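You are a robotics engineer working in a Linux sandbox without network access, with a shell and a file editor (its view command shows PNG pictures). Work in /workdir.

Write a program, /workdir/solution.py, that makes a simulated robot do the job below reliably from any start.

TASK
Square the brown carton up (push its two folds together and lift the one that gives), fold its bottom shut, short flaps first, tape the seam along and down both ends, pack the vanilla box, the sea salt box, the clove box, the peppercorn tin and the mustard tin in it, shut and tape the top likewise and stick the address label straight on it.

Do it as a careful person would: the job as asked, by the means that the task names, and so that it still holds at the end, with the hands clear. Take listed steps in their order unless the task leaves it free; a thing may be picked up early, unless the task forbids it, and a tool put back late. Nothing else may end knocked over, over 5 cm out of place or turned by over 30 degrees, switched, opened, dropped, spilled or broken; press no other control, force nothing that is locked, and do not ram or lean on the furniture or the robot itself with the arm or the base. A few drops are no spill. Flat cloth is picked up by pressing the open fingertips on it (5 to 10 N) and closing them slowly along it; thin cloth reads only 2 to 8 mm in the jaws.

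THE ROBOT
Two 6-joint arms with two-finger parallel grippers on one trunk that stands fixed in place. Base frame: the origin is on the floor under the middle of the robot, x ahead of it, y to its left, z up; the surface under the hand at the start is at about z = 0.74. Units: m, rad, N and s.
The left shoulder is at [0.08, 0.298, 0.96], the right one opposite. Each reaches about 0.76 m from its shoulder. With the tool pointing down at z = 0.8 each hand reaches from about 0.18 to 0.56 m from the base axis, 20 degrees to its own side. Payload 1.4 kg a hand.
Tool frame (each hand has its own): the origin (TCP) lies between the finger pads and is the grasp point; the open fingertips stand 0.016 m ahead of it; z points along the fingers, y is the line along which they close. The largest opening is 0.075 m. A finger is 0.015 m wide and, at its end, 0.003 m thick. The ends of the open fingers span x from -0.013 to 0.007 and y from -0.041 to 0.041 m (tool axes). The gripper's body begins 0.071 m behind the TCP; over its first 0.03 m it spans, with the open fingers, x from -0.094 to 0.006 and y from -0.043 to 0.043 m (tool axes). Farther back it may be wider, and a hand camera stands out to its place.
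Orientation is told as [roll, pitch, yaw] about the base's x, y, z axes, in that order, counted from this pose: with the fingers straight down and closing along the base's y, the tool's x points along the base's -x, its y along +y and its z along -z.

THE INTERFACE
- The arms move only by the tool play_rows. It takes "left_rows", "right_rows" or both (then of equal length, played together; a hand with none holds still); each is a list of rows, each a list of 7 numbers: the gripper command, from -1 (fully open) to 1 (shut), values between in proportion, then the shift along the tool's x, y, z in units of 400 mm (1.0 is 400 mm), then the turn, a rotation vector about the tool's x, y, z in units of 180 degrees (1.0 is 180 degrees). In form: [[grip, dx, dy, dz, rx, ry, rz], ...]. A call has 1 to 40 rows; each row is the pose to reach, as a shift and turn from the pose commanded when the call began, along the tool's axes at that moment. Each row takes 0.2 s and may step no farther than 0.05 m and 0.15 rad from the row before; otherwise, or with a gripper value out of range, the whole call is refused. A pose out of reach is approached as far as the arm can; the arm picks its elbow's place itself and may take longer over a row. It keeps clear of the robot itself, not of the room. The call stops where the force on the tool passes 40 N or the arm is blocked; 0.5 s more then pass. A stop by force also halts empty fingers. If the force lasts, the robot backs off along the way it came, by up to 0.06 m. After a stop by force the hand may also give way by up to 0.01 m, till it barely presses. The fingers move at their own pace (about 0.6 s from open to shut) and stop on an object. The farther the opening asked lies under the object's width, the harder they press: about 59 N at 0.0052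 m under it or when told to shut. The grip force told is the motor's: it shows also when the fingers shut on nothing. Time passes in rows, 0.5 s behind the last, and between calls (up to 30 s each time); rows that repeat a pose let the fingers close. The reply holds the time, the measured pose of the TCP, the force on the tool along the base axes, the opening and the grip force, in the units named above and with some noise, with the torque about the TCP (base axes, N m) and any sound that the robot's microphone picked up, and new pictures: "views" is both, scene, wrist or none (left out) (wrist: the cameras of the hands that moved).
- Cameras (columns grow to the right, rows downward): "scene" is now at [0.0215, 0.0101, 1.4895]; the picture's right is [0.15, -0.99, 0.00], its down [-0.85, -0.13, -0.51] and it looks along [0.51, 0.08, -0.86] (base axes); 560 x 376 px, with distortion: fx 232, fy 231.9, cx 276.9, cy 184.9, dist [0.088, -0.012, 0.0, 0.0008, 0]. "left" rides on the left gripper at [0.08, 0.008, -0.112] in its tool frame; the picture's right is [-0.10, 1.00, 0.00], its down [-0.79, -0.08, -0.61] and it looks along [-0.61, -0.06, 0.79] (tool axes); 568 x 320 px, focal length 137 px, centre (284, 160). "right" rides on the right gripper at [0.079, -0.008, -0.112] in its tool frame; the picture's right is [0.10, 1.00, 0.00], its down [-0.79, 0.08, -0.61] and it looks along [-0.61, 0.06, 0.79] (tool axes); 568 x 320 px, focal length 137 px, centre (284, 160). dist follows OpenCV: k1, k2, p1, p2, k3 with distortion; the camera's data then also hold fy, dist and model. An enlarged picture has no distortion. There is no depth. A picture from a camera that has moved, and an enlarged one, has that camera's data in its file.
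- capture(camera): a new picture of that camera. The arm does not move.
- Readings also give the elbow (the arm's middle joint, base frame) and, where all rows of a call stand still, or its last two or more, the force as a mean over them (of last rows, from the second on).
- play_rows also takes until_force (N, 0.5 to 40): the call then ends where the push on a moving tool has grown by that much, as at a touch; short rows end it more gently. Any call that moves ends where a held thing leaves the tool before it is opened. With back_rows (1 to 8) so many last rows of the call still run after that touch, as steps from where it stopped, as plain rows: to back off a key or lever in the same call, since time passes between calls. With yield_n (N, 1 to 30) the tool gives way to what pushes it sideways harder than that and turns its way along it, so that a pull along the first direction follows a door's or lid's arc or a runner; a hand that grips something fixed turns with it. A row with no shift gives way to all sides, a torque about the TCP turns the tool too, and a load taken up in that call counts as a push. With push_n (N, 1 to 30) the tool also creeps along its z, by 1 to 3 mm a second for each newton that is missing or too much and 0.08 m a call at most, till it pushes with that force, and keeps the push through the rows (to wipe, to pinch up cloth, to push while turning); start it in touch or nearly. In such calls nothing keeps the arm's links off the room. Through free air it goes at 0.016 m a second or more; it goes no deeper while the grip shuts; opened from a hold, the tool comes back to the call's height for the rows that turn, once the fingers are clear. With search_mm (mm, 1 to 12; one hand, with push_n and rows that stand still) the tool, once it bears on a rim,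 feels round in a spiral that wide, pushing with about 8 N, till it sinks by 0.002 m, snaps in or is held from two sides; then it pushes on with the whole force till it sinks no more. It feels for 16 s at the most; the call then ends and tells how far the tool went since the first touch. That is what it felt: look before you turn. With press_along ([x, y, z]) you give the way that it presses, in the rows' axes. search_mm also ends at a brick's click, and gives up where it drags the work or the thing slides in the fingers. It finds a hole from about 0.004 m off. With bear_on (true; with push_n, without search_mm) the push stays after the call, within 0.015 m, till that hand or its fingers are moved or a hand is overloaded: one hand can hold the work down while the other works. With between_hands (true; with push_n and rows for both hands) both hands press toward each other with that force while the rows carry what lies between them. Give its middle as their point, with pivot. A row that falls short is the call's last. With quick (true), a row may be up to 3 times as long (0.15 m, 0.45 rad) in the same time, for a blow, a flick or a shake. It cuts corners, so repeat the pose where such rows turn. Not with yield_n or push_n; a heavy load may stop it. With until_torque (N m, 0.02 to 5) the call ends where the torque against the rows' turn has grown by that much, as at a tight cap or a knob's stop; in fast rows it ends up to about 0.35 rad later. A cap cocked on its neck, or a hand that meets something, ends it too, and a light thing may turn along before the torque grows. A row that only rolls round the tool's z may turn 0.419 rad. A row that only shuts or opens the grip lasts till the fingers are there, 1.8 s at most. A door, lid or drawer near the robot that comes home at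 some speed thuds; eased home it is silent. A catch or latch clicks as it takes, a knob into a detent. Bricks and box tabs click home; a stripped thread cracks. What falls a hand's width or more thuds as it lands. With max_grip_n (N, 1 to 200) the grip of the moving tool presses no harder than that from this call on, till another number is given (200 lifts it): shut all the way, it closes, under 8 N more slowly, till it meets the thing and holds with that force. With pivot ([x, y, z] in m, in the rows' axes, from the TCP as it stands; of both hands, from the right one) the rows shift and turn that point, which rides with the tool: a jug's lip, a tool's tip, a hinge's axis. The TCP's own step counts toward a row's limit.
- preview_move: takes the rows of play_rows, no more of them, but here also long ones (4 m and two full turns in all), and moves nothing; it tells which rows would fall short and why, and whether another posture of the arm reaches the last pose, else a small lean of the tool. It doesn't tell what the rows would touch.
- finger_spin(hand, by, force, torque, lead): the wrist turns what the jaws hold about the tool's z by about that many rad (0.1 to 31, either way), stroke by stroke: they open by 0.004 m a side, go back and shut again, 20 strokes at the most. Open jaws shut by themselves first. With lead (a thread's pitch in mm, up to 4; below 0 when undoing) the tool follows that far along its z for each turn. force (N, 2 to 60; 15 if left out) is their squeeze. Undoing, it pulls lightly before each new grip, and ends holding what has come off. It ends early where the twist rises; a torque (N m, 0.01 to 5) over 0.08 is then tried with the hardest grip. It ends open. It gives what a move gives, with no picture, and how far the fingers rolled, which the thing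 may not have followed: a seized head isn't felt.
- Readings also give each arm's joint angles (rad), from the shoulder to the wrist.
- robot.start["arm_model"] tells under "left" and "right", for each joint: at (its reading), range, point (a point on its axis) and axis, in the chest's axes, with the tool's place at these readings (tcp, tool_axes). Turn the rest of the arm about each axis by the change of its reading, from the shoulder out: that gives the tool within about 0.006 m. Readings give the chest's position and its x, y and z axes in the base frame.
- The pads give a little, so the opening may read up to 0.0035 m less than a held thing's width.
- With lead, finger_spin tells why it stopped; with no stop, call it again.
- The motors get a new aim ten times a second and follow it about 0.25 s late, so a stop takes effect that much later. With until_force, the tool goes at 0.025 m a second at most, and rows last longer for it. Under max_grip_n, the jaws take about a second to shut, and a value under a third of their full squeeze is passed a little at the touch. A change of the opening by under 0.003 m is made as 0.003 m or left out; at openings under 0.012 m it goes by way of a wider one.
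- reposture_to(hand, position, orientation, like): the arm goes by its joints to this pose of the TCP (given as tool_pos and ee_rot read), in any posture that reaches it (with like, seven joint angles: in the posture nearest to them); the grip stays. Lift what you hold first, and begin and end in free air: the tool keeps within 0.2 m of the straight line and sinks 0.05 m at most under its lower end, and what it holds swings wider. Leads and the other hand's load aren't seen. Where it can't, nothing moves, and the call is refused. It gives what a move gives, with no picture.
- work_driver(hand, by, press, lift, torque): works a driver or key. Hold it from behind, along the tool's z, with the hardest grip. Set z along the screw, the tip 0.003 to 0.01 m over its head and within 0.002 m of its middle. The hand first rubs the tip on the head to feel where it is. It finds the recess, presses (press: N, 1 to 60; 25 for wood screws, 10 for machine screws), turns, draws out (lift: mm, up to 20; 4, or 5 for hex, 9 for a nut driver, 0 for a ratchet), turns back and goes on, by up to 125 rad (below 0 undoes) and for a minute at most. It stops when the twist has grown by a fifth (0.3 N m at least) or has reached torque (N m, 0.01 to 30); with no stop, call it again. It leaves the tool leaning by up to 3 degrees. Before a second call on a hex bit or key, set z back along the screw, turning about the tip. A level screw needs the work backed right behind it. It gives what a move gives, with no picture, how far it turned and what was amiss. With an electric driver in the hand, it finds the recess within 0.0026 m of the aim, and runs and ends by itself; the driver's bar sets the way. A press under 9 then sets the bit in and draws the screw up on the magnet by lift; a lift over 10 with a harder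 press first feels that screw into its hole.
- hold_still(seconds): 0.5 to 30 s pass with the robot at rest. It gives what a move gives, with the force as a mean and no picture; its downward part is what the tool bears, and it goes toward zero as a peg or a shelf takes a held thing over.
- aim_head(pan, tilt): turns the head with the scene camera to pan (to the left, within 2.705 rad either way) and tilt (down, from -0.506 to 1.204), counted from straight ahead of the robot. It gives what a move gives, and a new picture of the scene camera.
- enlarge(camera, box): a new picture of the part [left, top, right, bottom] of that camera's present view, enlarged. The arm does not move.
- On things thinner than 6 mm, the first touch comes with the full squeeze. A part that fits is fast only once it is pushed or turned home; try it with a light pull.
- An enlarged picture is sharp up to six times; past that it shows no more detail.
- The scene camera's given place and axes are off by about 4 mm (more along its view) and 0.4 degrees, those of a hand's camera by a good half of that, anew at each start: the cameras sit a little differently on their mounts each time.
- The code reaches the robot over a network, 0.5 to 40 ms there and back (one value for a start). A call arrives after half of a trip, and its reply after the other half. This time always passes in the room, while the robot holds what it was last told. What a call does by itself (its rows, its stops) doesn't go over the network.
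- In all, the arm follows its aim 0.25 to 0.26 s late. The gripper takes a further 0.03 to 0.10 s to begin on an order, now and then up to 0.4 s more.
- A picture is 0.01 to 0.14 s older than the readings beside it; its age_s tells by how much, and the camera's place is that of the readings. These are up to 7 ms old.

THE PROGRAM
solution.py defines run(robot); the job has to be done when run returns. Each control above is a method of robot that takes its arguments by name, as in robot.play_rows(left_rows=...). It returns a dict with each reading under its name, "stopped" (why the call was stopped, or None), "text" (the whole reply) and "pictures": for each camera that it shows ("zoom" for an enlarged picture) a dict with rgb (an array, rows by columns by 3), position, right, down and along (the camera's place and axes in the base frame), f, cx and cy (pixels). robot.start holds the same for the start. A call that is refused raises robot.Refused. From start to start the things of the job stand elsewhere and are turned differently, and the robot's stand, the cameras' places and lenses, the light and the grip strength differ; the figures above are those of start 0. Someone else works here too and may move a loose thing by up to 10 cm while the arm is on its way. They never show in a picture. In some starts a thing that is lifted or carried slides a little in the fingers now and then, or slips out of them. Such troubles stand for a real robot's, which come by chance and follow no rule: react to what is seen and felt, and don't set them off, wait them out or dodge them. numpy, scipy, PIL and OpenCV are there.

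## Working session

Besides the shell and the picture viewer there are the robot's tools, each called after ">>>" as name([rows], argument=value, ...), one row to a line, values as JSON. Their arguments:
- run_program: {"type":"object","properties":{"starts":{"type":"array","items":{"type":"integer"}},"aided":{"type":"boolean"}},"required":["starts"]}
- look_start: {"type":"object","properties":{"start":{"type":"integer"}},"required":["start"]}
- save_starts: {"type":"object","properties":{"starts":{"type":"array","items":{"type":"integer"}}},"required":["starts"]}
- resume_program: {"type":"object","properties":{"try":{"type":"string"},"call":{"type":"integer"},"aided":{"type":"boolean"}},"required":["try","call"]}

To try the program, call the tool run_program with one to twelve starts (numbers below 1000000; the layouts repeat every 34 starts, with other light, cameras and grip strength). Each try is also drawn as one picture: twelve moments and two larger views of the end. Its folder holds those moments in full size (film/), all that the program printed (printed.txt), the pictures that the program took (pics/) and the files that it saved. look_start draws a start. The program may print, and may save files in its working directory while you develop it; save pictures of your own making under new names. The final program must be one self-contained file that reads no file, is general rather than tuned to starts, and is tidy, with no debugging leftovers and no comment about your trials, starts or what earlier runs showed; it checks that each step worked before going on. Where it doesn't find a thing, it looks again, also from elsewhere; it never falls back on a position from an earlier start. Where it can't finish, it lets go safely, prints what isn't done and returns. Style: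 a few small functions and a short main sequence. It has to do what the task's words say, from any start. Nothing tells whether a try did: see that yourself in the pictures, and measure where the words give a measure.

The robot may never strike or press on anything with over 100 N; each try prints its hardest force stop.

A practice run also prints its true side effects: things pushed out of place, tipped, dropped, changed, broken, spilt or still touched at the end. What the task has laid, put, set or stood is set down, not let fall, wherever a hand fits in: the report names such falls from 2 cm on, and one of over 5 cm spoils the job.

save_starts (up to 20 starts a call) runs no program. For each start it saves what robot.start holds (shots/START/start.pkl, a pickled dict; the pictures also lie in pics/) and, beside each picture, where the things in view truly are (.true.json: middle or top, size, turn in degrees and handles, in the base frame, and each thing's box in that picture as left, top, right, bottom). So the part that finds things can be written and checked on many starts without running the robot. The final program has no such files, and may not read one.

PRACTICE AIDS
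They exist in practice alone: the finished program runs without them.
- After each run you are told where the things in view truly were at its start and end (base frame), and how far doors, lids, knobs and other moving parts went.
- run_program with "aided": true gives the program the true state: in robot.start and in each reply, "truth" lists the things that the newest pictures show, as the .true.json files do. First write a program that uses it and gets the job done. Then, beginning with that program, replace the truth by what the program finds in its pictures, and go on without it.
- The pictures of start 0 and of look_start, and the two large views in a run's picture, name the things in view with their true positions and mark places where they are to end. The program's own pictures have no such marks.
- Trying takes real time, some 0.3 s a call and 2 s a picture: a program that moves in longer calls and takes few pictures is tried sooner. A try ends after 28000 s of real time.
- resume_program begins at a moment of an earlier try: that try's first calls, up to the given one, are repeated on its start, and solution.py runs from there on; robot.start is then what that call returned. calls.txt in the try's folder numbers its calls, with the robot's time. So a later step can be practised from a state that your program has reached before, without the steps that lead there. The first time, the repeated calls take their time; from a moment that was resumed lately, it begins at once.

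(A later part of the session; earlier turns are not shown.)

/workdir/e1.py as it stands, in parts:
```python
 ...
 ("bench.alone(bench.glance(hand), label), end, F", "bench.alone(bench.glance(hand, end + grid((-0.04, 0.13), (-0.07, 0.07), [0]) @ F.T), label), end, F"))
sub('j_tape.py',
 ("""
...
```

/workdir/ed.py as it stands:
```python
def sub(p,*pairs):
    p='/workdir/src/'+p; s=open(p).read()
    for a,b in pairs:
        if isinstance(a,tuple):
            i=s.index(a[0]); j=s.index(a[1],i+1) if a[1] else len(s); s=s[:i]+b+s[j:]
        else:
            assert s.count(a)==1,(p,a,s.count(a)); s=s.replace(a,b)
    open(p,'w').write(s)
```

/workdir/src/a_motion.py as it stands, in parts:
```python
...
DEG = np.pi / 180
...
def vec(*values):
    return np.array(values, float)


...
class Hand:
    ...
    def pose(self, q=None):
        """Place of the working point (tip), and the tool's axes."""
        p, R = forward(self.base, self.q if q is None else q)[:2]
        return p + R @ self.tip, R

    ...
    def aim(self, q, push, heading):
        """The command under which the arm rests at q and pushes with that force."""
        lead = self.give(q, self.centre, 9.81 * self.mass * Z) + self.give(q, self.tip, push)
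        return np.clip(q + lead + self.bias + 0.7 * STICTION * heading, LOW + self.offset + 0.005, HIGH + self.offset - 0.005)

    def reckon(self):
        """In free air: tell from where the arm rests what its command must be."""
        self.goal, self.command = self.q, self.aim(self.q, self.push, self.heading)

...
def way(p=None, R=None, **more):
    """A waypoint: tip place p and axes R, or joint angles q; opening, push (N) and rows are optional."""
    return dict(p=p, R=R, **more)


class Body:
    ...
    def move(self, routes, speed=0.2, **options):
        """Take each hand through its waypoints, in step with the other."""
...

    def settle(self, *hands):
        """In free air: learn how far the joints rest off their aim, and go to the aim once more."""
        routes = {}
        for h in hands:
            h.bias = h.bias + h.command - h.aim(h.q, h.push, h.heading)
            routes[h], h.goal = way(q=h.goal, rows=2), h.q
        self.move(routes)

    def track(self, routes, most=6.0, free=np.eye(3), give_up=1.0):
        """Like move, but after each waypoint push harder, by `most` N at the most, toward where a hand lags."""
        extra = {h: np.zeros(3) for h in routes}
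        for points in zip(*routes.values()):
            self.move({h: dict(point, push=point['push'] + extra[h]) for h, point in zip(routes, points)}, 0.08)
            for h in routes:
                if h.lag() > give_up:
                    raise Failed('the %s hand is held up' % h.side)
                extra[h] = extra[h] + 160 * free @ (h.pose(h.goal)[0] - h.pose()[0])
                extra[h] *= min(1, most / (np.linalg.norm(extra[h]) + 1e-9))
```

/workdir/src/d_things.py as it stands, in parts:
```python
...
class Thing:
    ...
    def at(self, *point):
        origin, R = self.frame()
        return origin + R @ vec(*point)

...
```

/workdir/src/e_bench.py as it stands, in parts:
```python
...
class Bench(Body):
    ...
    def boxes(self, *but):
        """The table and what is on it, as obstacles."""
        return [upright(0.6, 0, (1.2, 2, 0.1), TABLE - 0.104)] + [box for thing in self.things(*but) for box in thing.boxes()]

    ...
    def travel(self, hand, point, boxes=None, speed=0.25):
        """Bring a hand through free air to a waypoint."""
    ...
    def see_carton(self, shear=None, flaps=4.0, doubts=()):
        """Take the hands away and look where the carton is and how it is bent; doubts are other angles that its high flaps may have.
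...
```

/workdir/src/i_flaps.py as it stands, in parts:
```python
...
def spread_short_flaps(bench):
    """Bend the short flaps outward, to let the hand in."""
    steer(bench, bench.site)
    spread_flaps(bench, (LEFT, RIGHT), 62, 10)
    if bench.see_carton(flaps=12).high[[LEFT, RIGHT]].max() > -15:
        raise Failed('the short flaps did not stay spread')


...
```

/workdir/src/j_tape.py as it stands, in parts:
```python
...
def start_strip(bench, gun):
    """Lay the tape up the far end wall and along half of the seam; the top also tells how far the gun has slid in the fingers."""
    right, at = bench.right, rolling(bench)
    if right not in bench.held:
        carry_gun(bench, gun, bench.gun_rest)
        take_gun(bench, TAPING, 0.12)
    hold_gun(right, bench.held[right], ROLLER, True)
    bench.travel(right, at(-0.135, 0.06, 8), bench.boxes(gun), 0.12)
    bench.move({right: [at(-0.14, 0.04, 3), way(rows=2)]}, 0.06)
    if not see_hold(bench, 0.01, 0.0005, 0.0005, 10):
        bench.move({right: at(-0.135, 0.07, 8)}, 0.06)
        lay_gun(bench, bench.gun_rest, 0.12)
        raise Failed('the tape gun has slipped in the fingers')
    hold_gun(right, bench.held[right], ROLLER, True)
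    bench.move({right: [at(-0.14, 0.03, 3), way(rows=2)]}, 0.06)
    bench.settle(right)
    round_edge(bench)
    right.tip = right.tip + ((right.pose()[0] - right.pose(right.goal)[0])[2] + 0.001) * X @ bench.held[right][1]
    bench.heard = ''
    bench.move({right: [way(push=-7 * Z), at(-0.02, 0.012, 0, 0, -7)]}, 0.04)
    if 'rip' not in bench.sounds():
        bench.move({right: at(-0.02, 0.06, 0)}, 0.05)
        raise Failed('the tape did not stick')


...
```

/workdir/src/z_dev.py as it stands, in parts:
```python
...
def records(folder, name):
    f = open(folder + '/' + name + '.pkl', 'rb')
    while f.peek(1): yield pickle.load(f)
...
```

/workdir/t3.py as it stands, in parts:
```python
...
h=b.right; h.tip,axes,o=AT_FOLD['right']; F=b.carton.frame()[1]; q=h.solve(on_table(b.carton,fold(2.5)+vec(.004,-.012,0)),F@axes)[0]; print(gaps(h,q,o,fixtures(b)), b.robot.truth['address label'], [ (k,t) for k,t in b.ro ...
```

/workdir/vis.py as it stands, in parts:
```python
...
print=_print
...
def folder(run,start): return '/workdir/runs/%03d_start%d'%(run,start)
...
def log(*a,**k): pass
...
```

```bash
cd /workdir && sed -n 55,93p src/a_motion.py | grep -n "LOW\|HIGH\|STICT\|STIFF" ; python - <<'EOF'
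from vis import *
np.set_printoptions(precision=1,suppress=True,linewidth=200)
f=folder(67,159); last=None
for n,name,s in records(f,'states'):
    if 370<n<730 and n!=last:
        s=pickle.loads(s); last=n; print(n,name,*[h['bias']/DEG for h in s['hands']])
for f in sorted(glob.glob('runs/06[67]_*')):
    B=np.array([[h['bias']/DEG for h in pickle.loads(s)['hands']] for n,name,s in records(f,'states')])
    print(f[5:],np.abs(B).max(0).ravel(),np.median(B,0).ravel())
EOF
grep "^#42[5-7] \|^#51[34] " runs/067_start159/replies.txt | grep -o "^#[0-9]*\|right_joint angles[^|]*\|right hand[^|]*"
```

```text
31:LOW = vec(-2.0, -1.53, 0.4, -1.535, -1.535, -2.059)
32:HIGH = vec(2.0, 2.05, 3.05, 1.535, 1.535, 2.059)
33:STIFFNESS = vec(80, 80, 80, 10, 10, 10)
34:STICTION = vec(0.008, 0.012, 0.006, 0.006, 0.005, 0.005)
380 lay [-0.8 -0.3 -2.8  1.8  0.2  0.5] [-0.2  1.7  0.8  2.5  1.5 -1. ]
382 shut_top [-0.8 -0.3 -2.8  1.8  0.2  0.5] [-0.2  1.7  0.8  2.5  1.5 -1. ]
384 spin [-0.8 -0.3 -2.8  1.8  0.2  0.5] [-0.2  1.7  0.8  2.5  1.5 -1. ]
403 fold_long_flaps [-0.6 -0.  -2.1  1.5  1.6  0.8] [-0.6  2.8  3.2  0.1 -0.8 -0.4]
406 spin [-0.6 -0.  -2.1  1.5  1.6  0.8] [-0.6  2.8  3.2  0.1 -0.8 -0.4]
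415 spin [-0.9 -0.4 -1.6  0.1  1.6 -0.1] [-0.6  3.1  3.2 -2.  -0.6  0.5]
424 fold_in_turn [-0.8  0.3 -3.   1.4  1.6 -0.2] [ 0.7  3.   3.1 -2.  -0.3  3.1]
450 let_go [-0.9  0.1 -2.3  0.3  1.4 -1. ] [-0.2  2.5  3.5 -0.7 -1.2  1.9]
454 shut_flaps [-0.9  0.1 -2.3  0.3  1.4 -1. ] [-0.2  2.5  3.5 -0.7 -1.2  1.9]
455 spin [-0.9  0.1 -2.3  0.3  1.4 -1. ] [-0.2  2.5  3.5 -0.7 -1.2  1.9]
464 spin [-1.7 -1.  -4.3  2.4  0.9 -0.9] [ 2.1  5.6  2.8 -7.9 -1.   7. ]
473 spin [-1.5 -3.1 -2.1  1.9  0.2 -0.8] [ 0.9  3.6  6.  -9.8 -3.7  6.7]
492 fold_long_flaps [-1.4 -0.9 -4.4  2.7  0.3 -0.1] [ 0.5  3.2  2.6 -5.1 -4.4  5.1]
495 spin [-1.4 -0.9 -4.4  2.7  0.3 -0.1] [ 0.5  3.2  2.6 -5.1 -4.4  5.1]
504 spin [-1.8 -1.9 -2.6  1.1  1.3 -0.9] [  1.5   5.2   5.2 -12.2  -2.6   8.5]
513 fold_in_turn [-1.5 -1.2 -3.9  1.6  1.1 -1.2] [ 2.3  6.2  1.7 -7.2 -0.5  7.1]
546 let_go [-1.6 -1.8 -2.  -1.3  1.3 -3.2] [-0.1  4.   3.7 -4.8 -3.2  4.9]
551 shut_flaps [-1.6 -1.8 -2.  -1.3  1.3 -3.2] [-0.1  4.   3.7 -4.8 -3.2  4.9]
552 spin [-1.6 -1.8 -2.  -1.3  1.3 -3.2] [-0.1  4.   3.7 -4.8 -3.2  4.9]
561 fold_in_turn [-1.5 -2.3 -5.6  1.   0.5 -2.8] [  4.8   8.3   1.3 -15.6  -1.3  12.1]
601 tape_carton [-1.8 -2.8 -3.3 -3.9  1.7 -6.3] [-0.5  4.  -0.6 -6.3 -5.   6.1]
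602 steer [-1.8 -2.8 -3.3 -3.9  1.7 -6.3] [-0.5  4.  -0.6 -6.3 -5.   6.1]
603 hold_flaps [-1.8 -2.8 -3.3 -3.9  1.7 -6.3] [-0.5  4.  -0.6 -6.3 -5.   6.1]
606 start_strip [-1.3 -1.1 -6.9  3.  -1.  -0.7] [-0.5  4.  -0.6 -6.3 -5.   6.1]
630 let_go [-1.3 -1.1 -6.9  3.  -1.  -0.7] [ 0.2  6.4  0.1 -8.9 -0.6 12.2]
631 let_go [-1.3 -1.1 -6.9  3.  -1.  -0.7] [ 0.2  6.4  0.1 -8.9 -0.6 12.2]
632 start_strip [-1.3 -1.1 -6.9  3.  -1.  -0.7] [ 0.2  6.4  0.1 -8.9 -0.6 12.2]
642 let_go [-1.3 -1.1 -6.9  3.  -1.  -0.7] [ 0.1  0.5  3.3  4.2 -0.  -1.7]
643 start_strip [-1.3 -1.1 -6.9  3.  -1.  -0.7] [ 0.1  0.5  3.3  4.2 -0.  -1.7]
651 let_go [-1.3 -1.1 -6.9  3.  -1.  -0.7] [ 0.9  0.   4.2  4.2  1.  -1.2]
652 start_strip [-1.3 -1.1 -6.9  3.  -1.  -0.7] [ 0.9  0.   4.2  4.2  1.  -1.2]
659 let_go [-1.3 -1.1 -6.9  3.  -1.  -0.7] [ 0.2  1.5  0.3  2.9  2.  -2. ]
660 lay_gun [-1.3 -1.1 -6.9  3.  -1.  -0.7] [ 0.2  1.5  0.3  2.9  2.  -2. ]
670 tape_seam [-1.3 -1.1 -6.9  3.  -1.  -0.7] [-0.7 -1.3  1.   1.7  4.7  0.2]
677 steer [-1.3 -1.1 -6.9  3.  -1.  -0.7] [-0.7 -1.3  1.   1.7  4.7  0.2]
680 spin [-1.3 -1.1 -6.9  3.  -1.  -0.7] [-0.7 -1.3  1.   1.7  4.7  0.2]
689 hold_flaps [ 0.2 -6.2 -4.5  5.2 -1.2 -0.6] [-2.5  1.4  1.9 -0.6  1.9  0.3]
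692 start_strip [-0.5 -2.5 -6.9  4.9 -3.7  1.8] [-2.5  1.4  1.9 -0.6  1.9  0.3]
714 hold_flaps [-0.5 -2.5 -6.9  4.9 -3.7  1.8] [-2.9 -0.2  4.8  1.1  0.9 -2.9]
717 finish_strip [-0.1 -4.3 -6.9  6.7 -1.6  0.8] [-2.9 -0.2  4.8  1.1  0.9 -2.9]
726 lay_gun [-0.1 -4.3 -6.9  6.7 -1.6  0.8] [-1.   1.1  0.6  5.4  2.1  1.6]
066_start105 [1.  2.5 4.9 2.6 0.9 1.1 1.4 1.6 2.  2.  1.1 0.8] [ 0.2 -0.1 -0.2  0.3  0.2 -0.1  0.   0.  -0.3  0.6  0.1  0. ]
066_start70 [0.9 1.1 3.3 2.6 0.7 1.1 0.5 1.  1.  1.8 0.6 1.1] [ 0.3  0.4 -0.9  0.5 -0.   0.1 -0.  -0.1 -0.2  0.   0.1  0. ]
066_start75 [0.3 0.5 1.  1.1 0.7 0.6 0.3 0.8 0.9 0.8 0.7 0.7] [ 0.1 -0.  -0.  -0.1  0.3 -0.  -0.1  0.1  0.1  0.   0.   0. ]
066_start78 [1.9 0.8 1.5 1.4 0.6 1.1 4.  1.6 1.6 1.4 1.4 1.4] [ 0.3  0.1 -0.3  0.   0.   0.1 -0.9  0.1  0.   0.   0.5 -0.4]
066_start82 [1.4 3.4 8.6 6.8 1.3 1.6 1.3 3.  8.3 6.1 1.6 6.2] [ 0.5  0.3 -3.   1.8  0.   0.1  0.  -0.3 -0.7  0.   0.   0.1]
066_start83 [0.5 0.8 1.9 2.4 0.4 1.  1.5 1.  3.1 4.5 0.6 3.5] [-0.   0.1 -0.6  0.1  0.2 -0.  -0.2  0.3 -0.4 -0.   0.  -0.1]
066_start84 [0.9 1.6 2.4 1.6 1.2 0.8 0.4 0.5 1.4 1.3 0.8 0.8] [ 0.   0.1 -0.3  0.3  0.3  0.1  0.   0.  -0.1  0.   0.   0. ]
066_start88 [0.4 2.4 6.4 3.5 1.  1.4 0.6 1.6 1.7 4.1 0.6 3.5] [ 0.   0.   0.2  0.   0.3  0.   0.1  0.  -0.3  0.2  0.1  0. ]
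066_start93 [0.9 1.7 3.  2.7 0.6 2.  0.9 1.2 2.8 3.  0.8 1.4] [ 0.1  0.3 -0.2 -0.   0.2 -0.1 -0.2  0.1 -0.7  0.5  0.  -0.1]
066_start94 [3.4 2.6 4.1 3.3 1.3 1.2 0.4 0.6 0.8 1.3 0.7 1.2] [ 0.9  0.  -0.9  1.  -0.   0.4 -0.1  0.  -0.5  0.2  0.1  0.5]
066_start95 [0.4 0.8 1.3 1.1 0.5 0.8 0.5 0.7 0.9 1.8 0.8 0.7] [ 0.   0.1 -0.2 -0.1  0.1 -0.   0.   0.   0.  -0.1  0.   0. ]
066_start96 [0.7 0.7 0.9 2.1 1.  1.5 0.6 2.4 1.5 3.  1.6 2.8] [-0.2 -0.1 -0.1  0.   0.5  0.3  0.   1.3  0.   0.  -0.2  0.1]
067_start140 [0.6 1.  1.9 1.2 0.7 0.7 0.3 1.1 1.6 1.4 0.7 0.8] [ 0.1  0.2 -0.4  0.   0.2  0.  -0.   0.3 -0.2  0.2  0.   0. ]
067_start146 [0. 0. 0. 0. 0. 0. 0. 0. 0. 0. 0. 0.] [0. 0. 0. 0. 0. 0. 0. 0. 0. 0. 0. 0.]
067_start149 [ 3.9 13.7 20.8 12.5  2.5  6.9  1.1  4.1  5.3  5.1  1.2  2.9] [-1.2 -0.7  2.2 -0.1  0.1  0.1 -0.5 -0.7 -1.9  1.7  0.2 -0.4]
067_start154 [0.4 2.  1.  2.2 1.4 1.5 0.5 0.6 2.1 1.  0.7 0.8] [ 0.   0.2 -0.1  0.1  0.   0.1 -0.   0.1  0.   0.   0.   0. ]
067_start155 [0.7 0.2 1.3 0.4 0.5 0.5 0.1 0.4 0.8 0.7 0.4 0.3] [-0.2  0.1 -0.2 -0.1  0.2 -0.2  0.   0.   0.   0.   0.   0. ]
067_start157 [0.8 1.  1.1 2.7 1.  1.  0.8 0.9 2.8 1.9 0.9 1.9] [-0.4 -0.4  0.1 -0.6  0.1 -0.1 -0.2  0.2 -1.3  0.4 -0.2  0. ]
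067_start159 [ 1.8  6.2  6.9  6.7  3.7  6.3  4.8  8.3  6.  20.8  6.7 15. ] [-0.3 -0.3 -0.9  0.4  0.2 -0.1 -0.2  1.1  0.5  0.2  0.  -0. ]
067_start160 [0.4 0.9 0.9 1.2 0.6 0.6 0.3 0.9 0.7 1.1 0.5 0.6] [ 0.   0.2 -0.2  0.2  0.2  0.1 -0.1  0.1 -0.1  0.   0.   0. ]
067_start165 [1.2 3.1 7.  4.7 1.  1.  0.8 1.9 1.  4.  2.  2.5] [ 0.3  0.1 -0.3  0.1  0.   0.  -0.1  0.3 -0.1  0.   0.   0.1]
067_start166 [0.5 1.4 4.7 2.5 1.8 1.8 1.1 2.  4.1 4.5 0.8 3.3] [-0.1  0.  -1.2  0.1  0.1  0.9 -0.4 -0.  -1.   0.4  0.1 -0.7]
067_start167 [0.9 1.2 1.3 1.5 0.7 1.  0.3 0.9 0.9 1.5 0.7 0.6] [ 0.4  0.5 -0.2 -0.6 -0.1  0.1  0.1 -0.  -0.2  0.3  0.   0.1]
067_start169 [0.7 1.  1.3 1.7 0.6 1.  0.6 0.8 1.7 1.4 0.7 1.3] [ 0.   0.3 -0.1 -0.1  0.2  0.1 -0.1 -0.   0.   0.   0.   0.1]
#425
right_joint angles: [0.663, 0.995, 0.0, 0.571, 1.243, 1.536, -0.374] 
#426
right_joint angles: [0.663, 0.995, 0.0, 0.56, 1.25, 1.536, -0.372] 
#427
right_joint angles: [0.639, 0.894, 0.0, 0.752, 1.182, 1.499, -0.4] 
#513
#514
right_joint angles: [0.682, 0.915, 0.0, 0.829, 1.002, 1.56, -0.342] 
```

```bash
cd /workdir && python - <<'EOF'
from vis import *
np.set_printoptions(precision=1,suppress=True,linewidth=200)
for f in sorted(glob.glob('runs/06[67]_*')):
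    S=[(n,name,pickle.loads(s)) for n,name,s in records(f,'states')]; out=[]
    for i in (0,1):
        B=np.array([np.abs(s['hands'][i]['bias']).max()/DEG for _,_,s in S]); k=np.argmax(B>2.2)
        if B[k]>2.2:
            j=k
            while j and B[j]>1.2: j-=1
            stops=[l.split()[0] for l in open(f+'/log.txt') if ('STOP' in l or 'REACH' in l) and S[max(j-3,0)][0]<=int(l.split()[0][1:])<=S[k][0]]
            out.append('%s %s#%d..%s#%d %s'%('LR'[i],'>'.join(x[1][:9] for x in S[max(j-1,0):j+2]),S[j][0],S[k-1][1],S[k][0],stops))
    print(f[5:],*out)
EOF
grep "^#216 " runs/067_start159/replies.txt | cut -c1-2000 | tr '|' '\n' | tail -12 | cut -c1-300
```

```text
066_start105 L fold_in_t>cover_sho>let_go#461..cover_short_flaps#501 []
066_start70 L pack>pick>lay#313..pick#324 []
066_start75
066_start78 R lay_out>slide>slide#297..slide#418 []
066_start82 L lay_out>open_tube>roll_over#114..open_tube#132 [] R lay_out>open_tube>roll_over#114..lift_to_site#142 []
066_start83 L fold_shor>steer>fold_long#378..stick_label#548 [] R roll_over>lift_to_s>shut_bott#93..lift_to_site#103 []
066_start84 L take_labe>stick_lab>let_go#540..stick_label#551 []
066_start88 L take_gun>hold_flap>finish_st#488..spin#534 [] R take_gun>lay_gun>label_car#518..take_label#546 []
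066_start93 L spin>spin>fold_toge#152..spin#161 [] R steer>spin>spin#420..spin#429 []
066_start94 L spin>spin>fold_toge#151..spin#160 []
066_start95
066_start96 R carry_gun>take_gun>hold_flap#261..lift_to_site#345 []
067_start140
067_start146
067_start149 L roll_over>lift_to_s>lift_to_s#151..spin#232 [] R roll_over>lift_to_s>lift_to_s#151..lift_to_site#160 []
067_start154 L square_up>open_tube>let_go#126..open_tube#156 []
067_start155
067_start157 L roll_over>lift_to_s>lift_to_s#115..lift_to_site#124 [] R spin>fold_toge>tape_cart#166..take_gun#225 []
067_start159 L steer>spin>spin#229..lift_to_site#257 [] R finish_st>lay_gun>pack_good#218..lay_gun#228 ['#214', '#215', '#216']
067_start160
067_start165 L steer>spin>hold_flap#466..spin#475 [] R fetch_lab>take_labe>stick_lab#539..take_label#551 []
067_start166 L steer>spin>spin#148..spin#166 [] R carry_gun>take_gun>lay_gun#188..take_gun#194 []
067_start167
067_start169
 right_torque: [0.2, 0.13, 0.01] 
 right_width: 0.0218 
 right_finger_force: 54.3 
 right_joint angles: [1.216, 0.019, 0.0, 2.213, -0.44, 1.801, -0.469] 
 right_elbow: [0.069, -0.2771, 1.2238] 
 left joints allow a turn about the tool's z of: [0.698, -3.491] 
 right joints allow a turn about the tool's z of: [2.443, -1.396] 
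 chest position: [-0.0002, -0.0, 0.96] 
 chest axes: [[1.0, 0.0, 0.0], [0.0, 1.0, 0.0], [0.0, 0.0, 1.0]] 
 head pan, tilt: [0.0, 1.0] 
 stops so far: 3 
 stopped in row 2 (right hand): the arm was blocked; the commanded pose is now the measured one
```

```bash
cd /workdir && python - <<'EOF'
from ed import sub
sub('a_motion.py',(("    def settle(self, *hands):","    def track("),'''    def settle(self, *hands):
        """In free air: learn how far the joints rest off their aim, and go to the aim once more.
        More than their friction explains is no bias of the joints, but a shift of the commanded pose."""
        routes = {h: way(q=h.goal, rows=2) for h in hands}
        for h in hands:
            bias = h.bias + h.command - h.aim(h.q, h.push, h.heading)
            h.bias = bias * (np.abs(bias).max() < DEG)
            h.reckon()
        self.move(routes)

'''))
EOF
awk -F'[# ]+' '$2>=436&&$2<=478' runs/067_start165/log.txt | grep -v "heard: rip\| end \|met0.[0-8]" | cut -c1-200 | uniq | head -50; echo; awk -F'[# ]+' '$2>=66&&$2<=90' runs/067_start166/log.txt | cut -c1-200 | head -40;  awk -F'[# ]' '($2>=70&&$2<=82)' runs/067_start166/moves.txt | cut -c1-150
```

```text
  #437 1081s start_strip tape gun
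   #437 1081s carry_gun tape gun [ 0.48 -0.48 40.  ]
   #437 1081s take_gun . 0.12
    #443 1091s see_hold True [-0.122  0.882  1.767] [ 0. -0.  0.]
   #448 1102s see_hold False [ 3.966 -0.233  1.993] [  0.    -21.398   0.   ]
   #448 1102s FAILED start_strip the right hand cannot reach [ 0.608 -0.107  0.916]
  #448 1102s Trying again: the right hand cannot reach [ 0.608 -0.107  0.916]
  #448 1102s let_go True
  #449 1104s start_strip tape gun
   #449 1104s FAILED start_strip the right hand cannot reach [ 0.608 -0.107  0.906]
  #449 1104s Trying again: the right hand cannot reach [ 0.608 -0.107  0.906]
  #449 1104s let_go True
  #450 1106s start_strip tape gun
   #450 1106s FAILED start_strip the right hand cannot reach [ 0.608 -0.107  0.906]
  #450 1106s Trying again: the right hand cannot reach [ 0.608 -0.107  0.906]
  #450 1106s let_go True
  #451 1108s start_strip tape gun
   #451 1108s FAILED start_strip the right hand cannot reach [ 0.608 -0.107  0.906]
  #451 1108s Trying again: the right hand cannot reach [ 0.608 -0.107  0.906]
  #451 1108s let_go True
  #452 1109s start_strip tape gun
   #452 1109s FAILED start_strip the right hand cannot reach [ 0.608 -0.107  0.906]
  #452 1109s FAILED tape_seam the right hand cannot reach [ 0.608 -0.107  0.906]
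 #452 1109s Trying again: the right hand cannot reach [ 0.608 -0.107  0.906]
 #452 1109s let_go False
  #453 1111s lay_gun [ 0.479 -0.481 38.922] 0.08
 #464 1136s tape_seam
  #464 1136s carry_gun tape gun [ 0.48 -0.48 40.  ]
  #465 1136s carton [ 0.496 -0.03  54.676] sh92.4 high [55. 90. 53. 90.] met0.91  TRUE[ 0.496 -0.031  0.792] y54.8 up+z tilt0 sh92.5 bot ?,?,?,? top 49,89,53,89
  #465 1136s steer [ 0.49 -0.03 62.  ]
   #466 1136s carton [ 0.496 -0.03  54.684] sh92.5 high [55. 90. 53. 90.] met0.92  TRUE[ 0.496 -0.031  0.792] y54.8 up+z tilt0 sh92.5 bot ?,?,?,? top 49,89,53,89
   #466 1136s spin [ 0.49 -0.03 62.  ] .
   #475 1156s carton [ 0.493 -0.032 60.467] sh92.6 high [56. 90. 53. 90.] met0.92  TRUE[ 0.493 -0.033  0.792] y60.5 up+z tilt0 sh92.5 bot ?,?,?,? top 49,89,53,89
  #475 1156s hold_flaps 0 0.06 . 0.05 12
  #478 1163s start_strip tape gun
   #478 1163s carry_gun tape gun [ 0.48 -0.48 40.  ]
   #478 1163s take_gun . 0.12

   #67 165s lay sea salt box/left . 0.066 .
    #69 168s end lay TRUE[ 0.441 -0.007  0.819] y-0.1 up+y tilt0 sh178.0 bot 0,0,?,? top ?,0,?,?
   #69 168s end shift TRUE[ 0.441 -0.007  0.819] y-0.1 up+y tilt0 sh178.0 bot 0,0,?,? top ?,0,?,?
  #69 168s shift clove box .
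   #70 177s pick clove box/right .
    #74 183s sight True clov(-3,-0,1) met0.97
    #77 191s STOP stopped in row 3 (right hand): the held thing left the tool; the commanded pose is now the measured one
    #77 191s FAILED pick stopped in row 3 (right hand): the held thing left the tool; the commanded pose is now the measured one
    #77 191s end pick TRUE[ 0.441 -0.007  0.819] y-0.1 up+y tilt0 sh178.0 bot ?,?,0,? top 0,0,0,?
   #77 191s FAILED shift stopped in row 3 (right hand): the held thing left the tool; the commanded pose is now the measured one
   #77 191s end shift TRUE[ 0.441 -0.007  0.819] y-0.1 up+y tilt0 sh178.0 bot ?,?,0,? top 0,0,0,?
  #77 191s Trying again: stopped in row 3 (right hand): the held thing left the tool; the commanded pose is now the measured one
  #77 191s let_go False
   #78 192s STOP stopped in row 1 (right hand): the held thing left the tool; the commanded pose is now the measured one
   #78 192s FAILED let_go stopped in row 1 (right hand): the held thing left the tool; the commanded pose is now the measured one
   #78 192s end let_go TRUE[ 0.441 -0.007  0.819] y-0.1 up+y tilt0 sh178.0 bot ?,?,0,? top 0,0,0,?
  #78 192s Trying again: stopped in row 1 (right hand): the held thing left the tool; the commanded pose is now the measured one
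  #78 192s let_go False
   #85 202s end let_go TRUE[ 0.441 -0.007  0.819] y0.0 up+y tilt0 sh178.0 bot 0,0,0,? top ?,?,0,?
  #88 206s seek clov(-7,-3,1)
  #88 206s shift clove box .
   #88 206s pick clove box/right .
#70 177s 10 rows L[0.253 0.449 1.103] e[ 3 -1  3] w66 R[ 0.25  -0.45   1.097] e[0 0 3] w75 F[ 0 -1 -1] F[-1 -1  0] 
#72 182s 21 rows L[0.253 0.45  1.104] e[3 0 4] w66 R[ 0.638 -0.122  0.828] e[-3  1 -1] w75 F[ 1  0 -1] F[-4 -1  2] TRUE[ 0.441 -0.007  0.819] y-0.1 up
#73 183s 2 rows L[0.253 0.45  1.104] e[3 0 4] w66 R[ 0.643 -0.123  0.83 ] e[2 1 1] w75 F[ 0  0 -1] F[-6 -2  1] TRUE[ 0.441 -0.007  0.819] y-0.1 up+y t
#75 185s 6 rows L[0.253 0.45  1.104] e[3 0 4] w66 R[ 0.668 -0.112  0.77 ] e[1 0 2] w75 F[ 2  0 -1] F[-2  0  0] TRUE[ 0.441 -0.007  0.819] y-0.1 up+y t
#76 188s 6 rows L[0.253 0.449 1.104] e[ 3 -1  4] w66 R[ 0.67  -0.111  0.769] e[3 1 1] w59 F[ 0 -1 -1] F[-4 -1  1] TRUE[ 0.441 -0.007  0.819] y-0.1 up+
#79 193s 6 rows L[0.254 0.449 1.104] e[0 0 0] w66 R[ 0.67  -0.111  0.82 ] e[2 2 4] w0 F[0 0 0] F[ 3  0 -1] TRUE[ 0.441 -0.007  0.819] y-0.1 up+y tilt0
#80 194s 1 rows L[0.255 0.451 1.107] e[1 2 3] w66 R[ 0.671 -0.111  0.822] e[1 0 2] w0 F[0 1 0] F[-7 -3  0] TRUE[ 0.441 -0.007  0.819] y-0.1 up+y tilt0
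#81 195s 1 rows L[0.258 0.464 1.115] e[ 4  3 -1] w66 R[ 0.671 -0.111  0.822] e[1 0 2] w0 F[ 0 -3 -4] F[-6 -1 -1] TRUE[ 0.441 -0.007  0.819] y-0.1 up+y
#82 195s 1 rows L[0.258 0.465 1.115] e[ 4  4 -1] w66 R[ 0.671 -0.125  0.823] e[ 1 -2 -9] w0 F[ 0 -2 -2] F[ 8  3 -1] TRUE[ 0.441 -0.007  0.819] y-0.1 u
```

```bash
cd /workdir && cat src/g_items.py
```

```text
# ---------------------------------------------------------------- the goods

class Grip:
    """How a hand holds one of the goods: the tool's axes and place in the frame of that thing."""

    def __init__(self, hand, thing, side, lean, back=0.0):
        self.hand, self.thing, self.side, self.width = hand, thing, side, thing.size[1 - side // 90]
        self.axes, self.place = attitude(side, lean), max(thing.size[2] - 0.008, 0.023) * Z - back * thing.size * rz(side)[:, 0]
        self.opening = min(OPEN, self.width + 0.03)

    def best(self, places, axes, opening, boxes, cost):
        """Of some paths of the tool, the best one: its score and its waypoints."""
        self.hand.tip = np.zeros(3)
        axes = np.broadcast_to(axes, places.shape + (3,))
        between = np.concatenate([places, (places[:, 1:] + places[:, :-1]) / 2], 1), np.concatenate([axes, axes[:, 1:]], 1)
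        score = rate(self.hand, *between, opening, boxes) - cost
        return score.max(), [way(p, R) for p, R in zip(places[score.argmax()], axes[score.argmax()])]

    def taking(self, boxes, slack=(0,)):
        """The way down to the thing and up with it; the jaws may meet it askew by the angles in slack."""
        thing = self.thing
        g = grid(range(0, 360, 15) if thing.round else (0, 180), [0] if thing.round else slack, slack)
        frames = rz(thing.place[2] + g[:, 0])
        axes = rz(g[:, 1]) @ frames @ turn(rz(self.side) @ X, g[:, 2] * DEG) @ self.axes
        down = thing.frame()[0] + frames @ self.place + 0.01 * np.abs(np.sin(g[:, 2:] * DEG)) * Z
        farther = inverse(self.hand.base, down + 0.015 * unit(down - self.hand.base), axes, self.hand.offset)[1]
        cost = ((g[:, 1:] / 16) ** 2).sum(1) + 50 * max(0, self.width - 0.054) + 10 * np.maximum(-farther, 0)
        return self.best(np.stack([down + 0.03 * Z - 0.04 * axes[..., 2], down, down + 0.05 * Z], 1), axes[:, None], self.opening, boxes, cost)

    def setting(self, spots, worth, boxes, toward):
        """The way down to one of some spots on the table, if possible with the thing's length toward a point."""
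        g = grid(range(len(spots)), range(0, 360, 20))
        spots, worth, frames = spots[g[:, 0].astype(int)], worth[g[:, 0].astype(int)], rz(g[:, 1])
        askew = wrap(g[:, 1] - np.arctan2(*(spots - toward).T[1::-1]) / DEG, 180) * (not self.thing.round)
        down = spots + frames @ self.place
        return self.best(np.stack([down + 0.05 * Z, down], 1), (frames @ self.axes)[:, None], self.width + 0.02, boxes, (askew / 50) ** 2 - worth)

    def stowing(self, carton, boxes):
        """The way down into the carton, over its floor to the thing's slot and down, and a first step back."""
        thing, height = self.thing, vec(1, 0.7, 0.4, 0.15, 0.055, 0.05, 0, 0.15)
        g = grid((-100, -90, -80, 80, 90, 100) if thing.round else (-90, 90), (-12, -6, 0, 6, 12), range(-18, 19, 6), (0, 15, 30))
        frames = carton.frame()[1] @ rx(g[:, 1]) @ ry(g[:, 2]) @ rz(g[:, 0])
        floor = np.array([carton.at(*xy, 0.006 - HEIGHT / 2) for xy in [thing.entry] * 5 + [thing.slot] * 3])
        middles = floor + ((np.abs(frames[:, 2]) @ thing.size / 2)[:, None] + 0.19 * height)[..., None] * Z
        frames = turn(unit(np.cross(floor[0] - self.hand.base, Z)), g[:, 3:] * height ** 2 * DEG) @ frames[:, None]
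        places = middles + frames @ (self.place - thing.size[2] / 2 * Z)
        boxes = [box for box in boxes if box[2] > TABLE + 0.012]
        return self.best(places, frames @ self.axes, self.width + 0.008, boxes, ((g[:, 1:3] / 25) ** 2).sum(1) + g[:, 3] / 200)

    def frame(self, p, R):
        """Where the thing is when the tool is at a pose."""
        return p - R @ self.axes.T @ self.place, R @ self.axes.T

    def holds(self):
        return abs(self.hand.width - self.width) < 0.007


def pick(bench, grip, points):
    """Take one of the goods, after a last look at where it stands."""
    hand, thing, before = grip.hand, grip.thing, grip.thing.place
    bench.approach({hand: dict(points[0], opening=grip.opening)})
    if not bench.sight(hand, thing):
        raise Failed('the %s is not where it was' % thing.name)
    shift, twist = vec(*(thing.place - before)[:2], 0), rz((thing.place - before)[2] * (not thing.round))
    above, down, up = (way(point['p'] + shift, twist @ point['R']) for point in points)
    bench.move({hand: [above, down]}, 0.08)
    if hand.lag() < 0.014:
        bench.move({hand: way(opening=SHUT, rows=6)}, max_grip_n=16)
    if not grip.holds() or hand.opening:
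        bench.move({hand: [way(opening=grip.opening, rows=3), above]}, 0.1)
        raise Failed('the hand did not get the %s' % thing.name)
    corners = grid(*[(-0.5, 0, 0.5)] * 3) * thing.size + thing.size[2] / 2 * Z
    hand.load = np.column_stack([(corners - grip.place) @ grip.axes, np.full(27, 0.002)])
    bench.held[hand] = grip
    bench.move({hand: up}, 0.1)


def lay(bench, grip, down, opening, back):
    """Set what a hand holds down at a waypoint, let go and draw back."""
    hand = grip.hand
    bench.move({hand: dict(down, push=-1.5 * Z)}, 0.07)
    if not grip.holds():
        raise Failed('the %s slipped from the hand' % grip.thing.name)
    origin, R = grip.frame(*hand.pose())
    grip.thing.place = vec(*origin[:2], np.arctan2(R[1, 0], R[0, 0]) / DEG)
    hand.load = np.zeros((0, 4))
    del bench.held[hand]
    bench.move({hand: [way(opening=opening, push=np.zeros(3), rows=4)] + back}, 0.12)


def free_spots(bench, hand, thing, zone):
    """Places on the table for a thing, clear of the others and handy for packing, and what each is worth."""
    spots = grid(np.arange(0.22, 0.7, 0.02), np.arange(-0.2, 0.7, 0.02), [TABLE])
    radius = 0.006 + 0.42 * np.linalg.norm(thing.size[:2])
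    apart = lambda boxes: np.min([distance(spots + 0.005 * Z, box) for box in boxes], 0) - radius
    room, reach = apart(bench.boxes(thing)[1:]), np.linalg.norm((spots - bench.left.base)[:, :2], axis=1)
    worth = 30 * np.minimum(room, 0.045) - 60 * np.clip(0.02 - apart(zone), 0, 0.1) - 15 * np.maximum(np.abs(reach - 0.34) - 0.08, 0) - 1.35
    worth -= 25 * np.maximum(0.33 - spots[:, 0], 0)
    good = (room > 0.012) & (bench.inside(spots) > radius + 0.01) & (np.linalg.norm((spots - hand.base)[:, :2], axis=1) < 0.68)
    best = np.flatnonzero(good)[np.argsort(-worth[good])[:60:3]]
    return spots[best], worth[best]


def shift(bench, thing, zone):
    """Move one of the goods to a better place on the table, out of a zone."""
    boxes, plans = bench.boxes(thing), []
    for hand in bench.hands:
        spots, worth = free_spots(bench, hand, thing, zone)
        for side, lean, back in itertools.product((0, 90) if 0.055 < thing.size[0] < 0.07 else [0], (0, 10, 20, 30, 40, 50, 55, 60, -40), (0, -0.15) if thing.round else (0, 0.3, -0.3)):
            grip = Grip(hand, thing, side, lean, back)
            score, taking = grip.taking(boxes, range(-30, 31, 10))
            if len(spots) and score > max([-15] + [plan[0] - 3 for plan in plans]):
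                more, setting = grip.setting(spots, worth, boxes, bench.left.base)
                plans.append((score + more - abs(lean) / 100 - 3 * abs(back) - thing.round * abs(back) * 10, grip, taking, setting))
    score, grip, taking, setting = max(plans, key=lambda plan: plan[0], default=(-99,) * 4)
    if score < -20:
        raise Failed('no hand can move the ' + thing.name)
    if np.linalg.norm(setting[1]['p'] - taking[1]['p']) < 0.015:
        return
    bench.park(bench.hands[grip.hand is bench.left], wide=True)
    pick(bench, grip, taking)
    bench.approach({grip.hand: setting[0]}, boxes)
    lay(bench, grip, setting[1], grip.width + 0.02, setting[:1])


def plan_packing(bench, thing, carton):
    """The best grip that takes a thing from the table into a carton: how far it falls short of the ideal, the grip and the way to the thing."""
    boxes, plans = bench.boxes(thing, bench.carton) + carton.boxes(), []
    for lean in (-20, -10, 0, 5, 10, 15, 20, 30, 40, 50):
        grip = Grip(bench.left, thing, 0, lean)
        plans.append((grip.stowing(carton, carton.boxes())[0], grip, *grip.taking(boxes)))
    ideal = max(plan[0] for plan in plans) + 1.5
    return min(((ideal - stowing - min(score, 1.5), grip, taking) for stowing, grip, score, taking in plans), key=lambda plan: plan[0])


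def make_room(bench, zone):
    """Move the goods that stand in a zone, or where they could not be packed from."""
    ready = bench.carton.but(place=bench.site, shear=90.0, standing=True, low=np.full(4, 90.0), high=vec(0, -30, 0, -30))
    for thing in sorted(bench.items, key=lambda thing: -thing.place[1]):
        for _ in range(2):
            near = min(distance(thing.solids()[0], box).min() for box in zone) < 0.005
            if not near and plan_packing(bench, thing, ready)[0] < 1.0:
                break
            insist(bench, shift, thing, zone)


def in_fingers(bench, grip):
    """Correct a grip by how the thing shows between the fingers."""
    def slid(numbers):
        other = copy.copy(grip)
        other.axes, other.place = grip.axes @ ry(numbers[2]), grip.place + grip.axes @ vec(numbers[0], 0, numbers[1])
        return other

    def model(numbers):
        origin, R = slid(numbers).frame(*grip.hand.pose())
        return [(view, [origin + form(box) @ R.T for form, box in grip.thing.parts])]

    view = bench.glance(grip.hand)
    image = view.closed(grip.thing.colour(view).astype(np.float32), grip.hand.pose()[0], 0.008)
    numbers, met = match(model, [image], np.zeros(3), vec(0.006, 0.004, 6), (0.014, 0.01, 0.006, 0.004, 0.004))
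    return slid(numbers) if met[0] > 0.5 else grip


def stow(bench, grip, path):
    """Lower what a hand holds into its slot or, where it lands on something there, a little beside it."""
    hand = grip.hand
    for aside in 0.012 * np.array([0 * X, -Y, Y, -X, X]):
        points = [way(point['p'] + aside, point['R']) for point in path]
        bench.move({hand: points[1:6]}, 0.07)
        if hand.pose()[0][2] < points[5]['p'][2] + 0.012:
            bench.settle(hand)
            return lay(bench, grip, points[6], grip.width + 0.008, points[7:] + points[2::-1])
    bench.move({hand: points[2::-1]}, 0.07)
    raise Failed('the %s finds no room in the carton' % grip.thing.name)


def pack(bench, thing):
    """Put one of the goods into the open carton."""
    if thing in bench.packed:
        return
    carton = bench.see_carton()
    if plan_packing(bench, thing, carton)[0] > 1.6:
        shift(bench, thing, [site_zone(bench)])
    shortfall, grip, taking = plan_packing(bench, thing, carton)
    if shortfall > 10:
        raise Failed('no grip takes the %s into the carton' % thing.name)
    boxes = bench.boxes(thing)
    pick(bench, grip, taking)
    bench.approach({grip.hand: grip.stowing(carton, boxes)[1][0]}, boxes)
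    grip = bench.held[grip.hand] = in_fingers(bench, grip)
    stow(bench, grip, grip.stowing(carton, boxes)[1])
    bench.packed.append(thing)
```

```bash
cd /workdir && python - <<'EOF'
from ed import sub
sub('j_tape.py',("""    bench.travel(right, at(-0.135, 0.06, 8), bench.boxes(gun), 0.12)
""","""    above = at(-0.135, 0.06, 8)
    bench.travel(right, above, bench.boxes(gun), 0.12)
"""),("bench.move({right: at(-0.135, 0.07, 8)}, 0.06)","bench.move({right: above}, 0.06)"))
sub('g_items.py',("""    carton = bench.see_carton()
    if plan_packing""","""    carton = bench.see_carton()
    if (np.abs(carton.place - bench.site) > vec(0.04, 0.05, 14)).any():
        spread_short_flaps(bench)
    if plan_packing"""))
EOF
awk -F'[# ]' '($2>=205&&$2<=224)' runs/067_start159/moves.txt | sed 's/ w[0-9]*//g; s/up+z //; s/sh[0-9.]* bot [^ ]* //; s/ rows//' | cut -c1-170; grep "^#21[4-6] " runs/067_start159/replies.txt | grep -o "^#[0-9]*\|right_joint angles[^|]*\|stopped[^|]*\|right_tool_pos[^|]*\|right_wrist_force[^|]*" | paste -s | cut -c1-900; awk -F'[# ]+' '$2>=205&&$2<=224' runs/067_start159/log.txt | cut -c1-120 | grep -v rip
```

```text
#205 550s 8 L[0.427 0.05  0.952] e[ 5 -2  2] R[0.519 0.002 0.93 ] e[10  0 -1] F[ 2 -2 -1] F[3 1 4] TRUE[0.497 0.012 0.866] y61.2 up-z tilt0 top ?,-0,?,?
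#206 553s 14 L[0.494 0.076 0.946] e[2 4 1] R[0.519 0.002 0.93 ] e[10  0 -1] F[-4  0  0] F[3 0 4] TRUE[0.497 0.012 0.866] y61.2 up-z tilt0 top ?,?,0,?
#207 554s 2 L[0.494 0.072 0.946] e[ 2 -1  1] R[0.519 0.002 0.93 ] e[10  0 -1] F[-6 -1 -1] F[3 0 3] TRUE[0.497 0.012 0.866] y61.2 up-z tilt0 top ?,?,0,?
#208 556s 8 L[0.493 0.072 0.918] e[ 2 -1 -4] R[0.519 0.002 0.93 ] e[10  0 -2] F[ 2  0 14] F[2 0 3] TRUE[0.497 0.012 0.866] y61.0 up-z tilt0 top ?,?,0,?
#209 562s 28 L[0.493 0.071 0.918] e[ 1 -1 -4] R[0.376 0.077 0.899] e[-2  1 -1] F[ 2  1 15] F[ 1 -1 -3] TRUE[0.497 0.012 0.866] y61.0 up-z tilt0 top ?,?,0,?
#210 564s 5 L[0.485 0.074 0.915] e[-7  1 -6] R[0.393 0.059 0.9  ] e[  6 -12   1] F[ 1 -1 18] F[-6  9 -4] TRUE[0.497 0.012 0.866] y61.2 up-z tilt0 top ?,?,0,?
#211 565s 4 L[0.485 0.074 0.915] e[-7  1 -6] R[0.391 0.057 0.864] e[  4 -14  -4] F[ 1 -2 18] F[-8  4 -1] TRUE[0.497 0.012 0.866] y61.4 up-z tilt0 top ?,?,0,?
#212 566s 3 L[0.485 0.074 0.915] e[-7  1 -6] R[0.391 0.053 0.858] e[  4 -18 -10] F[ 1 -1 19] F[-6  0 -6] TRUE[0.497 0.012 0.866] y61.3 up-z tilt0 top ?,?,0,?
#213 567s 2 L[0.485 0.074 0.915] e[-7  1 -6] R[0.392 0.054 0.859] e[  5 -17  -8] F[ 2 -1 19] F[-8  4 -7] TRUE[0.497 0.012 0.866] y61.4 up-z tilt0 top ?,?,0,?
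#217 574s 2 L[0.491 0.07  0.919] e[ 0  3 -7] R[0.349 0.06  0.837] e[14 13 15] F[-2  0 10] F[ 0  0 -8] TRUE[0.497 0.012 0.866] y61.3 up-z tilt0 top ?,?,1,?
#217 574s 2 L[0.491 0.07  0.919] e[ 0  3 -7] R[0.349 0.06  0.837] e[14 13 15] F[-2  0 10] F[ 0  0 -8] TRUE[0.497 0.012 0.866] y61.3 up-z tilt0 top ?,?,1,?
#217 574s 2 L[0.491 0.07  0.919] e[ 0  3 -7] R[0.349 0.06  0.837] e[14 13 15] F[-2  0 10] F[ 0  0 -8] TRUE[0.497 0.012 0.866] y61.3 up-z tilt0 top ?,?,1,?
#217 574s 8 L[0.491 0.07  0.919] e[ 0  3 -7] R[0.349 0.06  0.837] e[14 13 15] F[-2  0 10] F[ 0  0 -8] TRUE[0.497 0.012 0.866] y61.3 up-z tilt0 top ?,?,1,?
#218 579s 21 L[0.491 0.07  0.919] e[ 0  3 -7] R[ 0.591 -0.033  1.033] e[11  4 33] F[ 0  1 10] F[ -8  -1 -10] TRUE[0.497 0.012 0.866] y61.3 up-z tilt0 top ?,?,1,?
#220 587s 34 L[0.491 0.07  0.919] e[ 0  2 -7] R[ 0.452 -0.517  0.847] e[ 12  23 -13] F[-1  0 12] F[-3  4 -4] TRUE[0.497 0.012 0.866] y61.3 up-z tilt0 top ?,?,1,?
#221 588s 2 L[0.491 0.07  0.919] e[ 0  2 -7] R[ 0.436 -0.541  0.855] e[-4 -1 -5] F[-1  0 11] F[-2  2 -6] TRUE[0.497 0.012 0.866] y61.3 up-z tilt0 top ?,?,1,?
#222 590s 8 L[0.491 0.07  0.919] e[ 0  2 -7] R[ 0.448 -0.541  0.745] e[ 8 -1 -1] F[ 0  1 11] F[-2  2 -2] TRUE[0.497 0.012 0.866] y61.3 up-z tilt0 top ?,?,1,?
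#223 593s 11 L[0.491 0.07  0.919] e[ 0  2 -7] R[ 0.439 -0.54   0.812] e[-1  0 -8] F[ 0  1 12] F[ 0  0 -3] TRUE[0.497 0.012 0.866] y61.3 up-z tilt0 top ?,?,1,?
#224 595s 8 L[0.492 0.069 0.951] e[ 1  0 -8] R[ 0.439 -0.54   0.812] e[-1  0 -8] F[ 0  0 -2] F[ 1  0 -1] TRUE[0.497 0.012 0.866] y61.3 up-z tilt0 top ?,?,1,?
#214	right_tool_pos: [0.2815, 0.1254, 1.0574] 	right_wrist_force: [-0.8, -0.1, -2.8] 	right_joint angles: [1.213, -0.002, 0.0, 2.196, -0.475, 1.805, -0.475] 	stopped in row 8 (right hand): the arm was blocked; the commanded pose is now the measured one	#215	right_tool_pos: [0.2798, 0.1249, 1.045] 	right_wrist_force: [-0.5, 0.8, -1.9] 	right_joint angles: [1.215, 0.009, 0.0, 2.199, -0.452, 1.801, -0.469] 	stopped in row 2 (right hand): the arm was blocked; the commanded pose is now the measured one	#216	right_tool_pos: [0.2776, 0.1233, 1.0325] 	right_wrist_force: [0.5, 0.4, -0.8] 	right_joint angles: [1.216, 0.019, 0.0, 2.213, -0.44, 1.801, -0.469] 	stopped in row 2 (right hand): the arm was blocked; the commanded pose is now the measured one
  #205 550s hold_flaps 0.053 0.03 . 0.02 14
   #208 556s end hold_flaps TRUE[0.497 0.012 0.866] y61.0 up-z tilt0 sh91.8 bot 90,92,90,94 top ?,?,0,?
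   #213 567s heard: snap
   #214 570s STOP stopped in row 8 (right hand): the arm was blocked; the commanded pose is now the measured one
   #215 572s STOP stopped in row 2 (right hand): the arm was blocked; the commanded pose is now the measured one
   #216 573s STOP stopped in row 2 (right hand): the arm was blocked; the commanded pose is now the measured one
  #218 579s lay_gun [ 0.44 -0.54 50.  ] 0.12
   #223 593s end lay_gun TRUE[0.497 0.012 0.866] y61.3 up-z tilt0 sh91.7 bot 90,92,90,94 top ?,?,1,?
```

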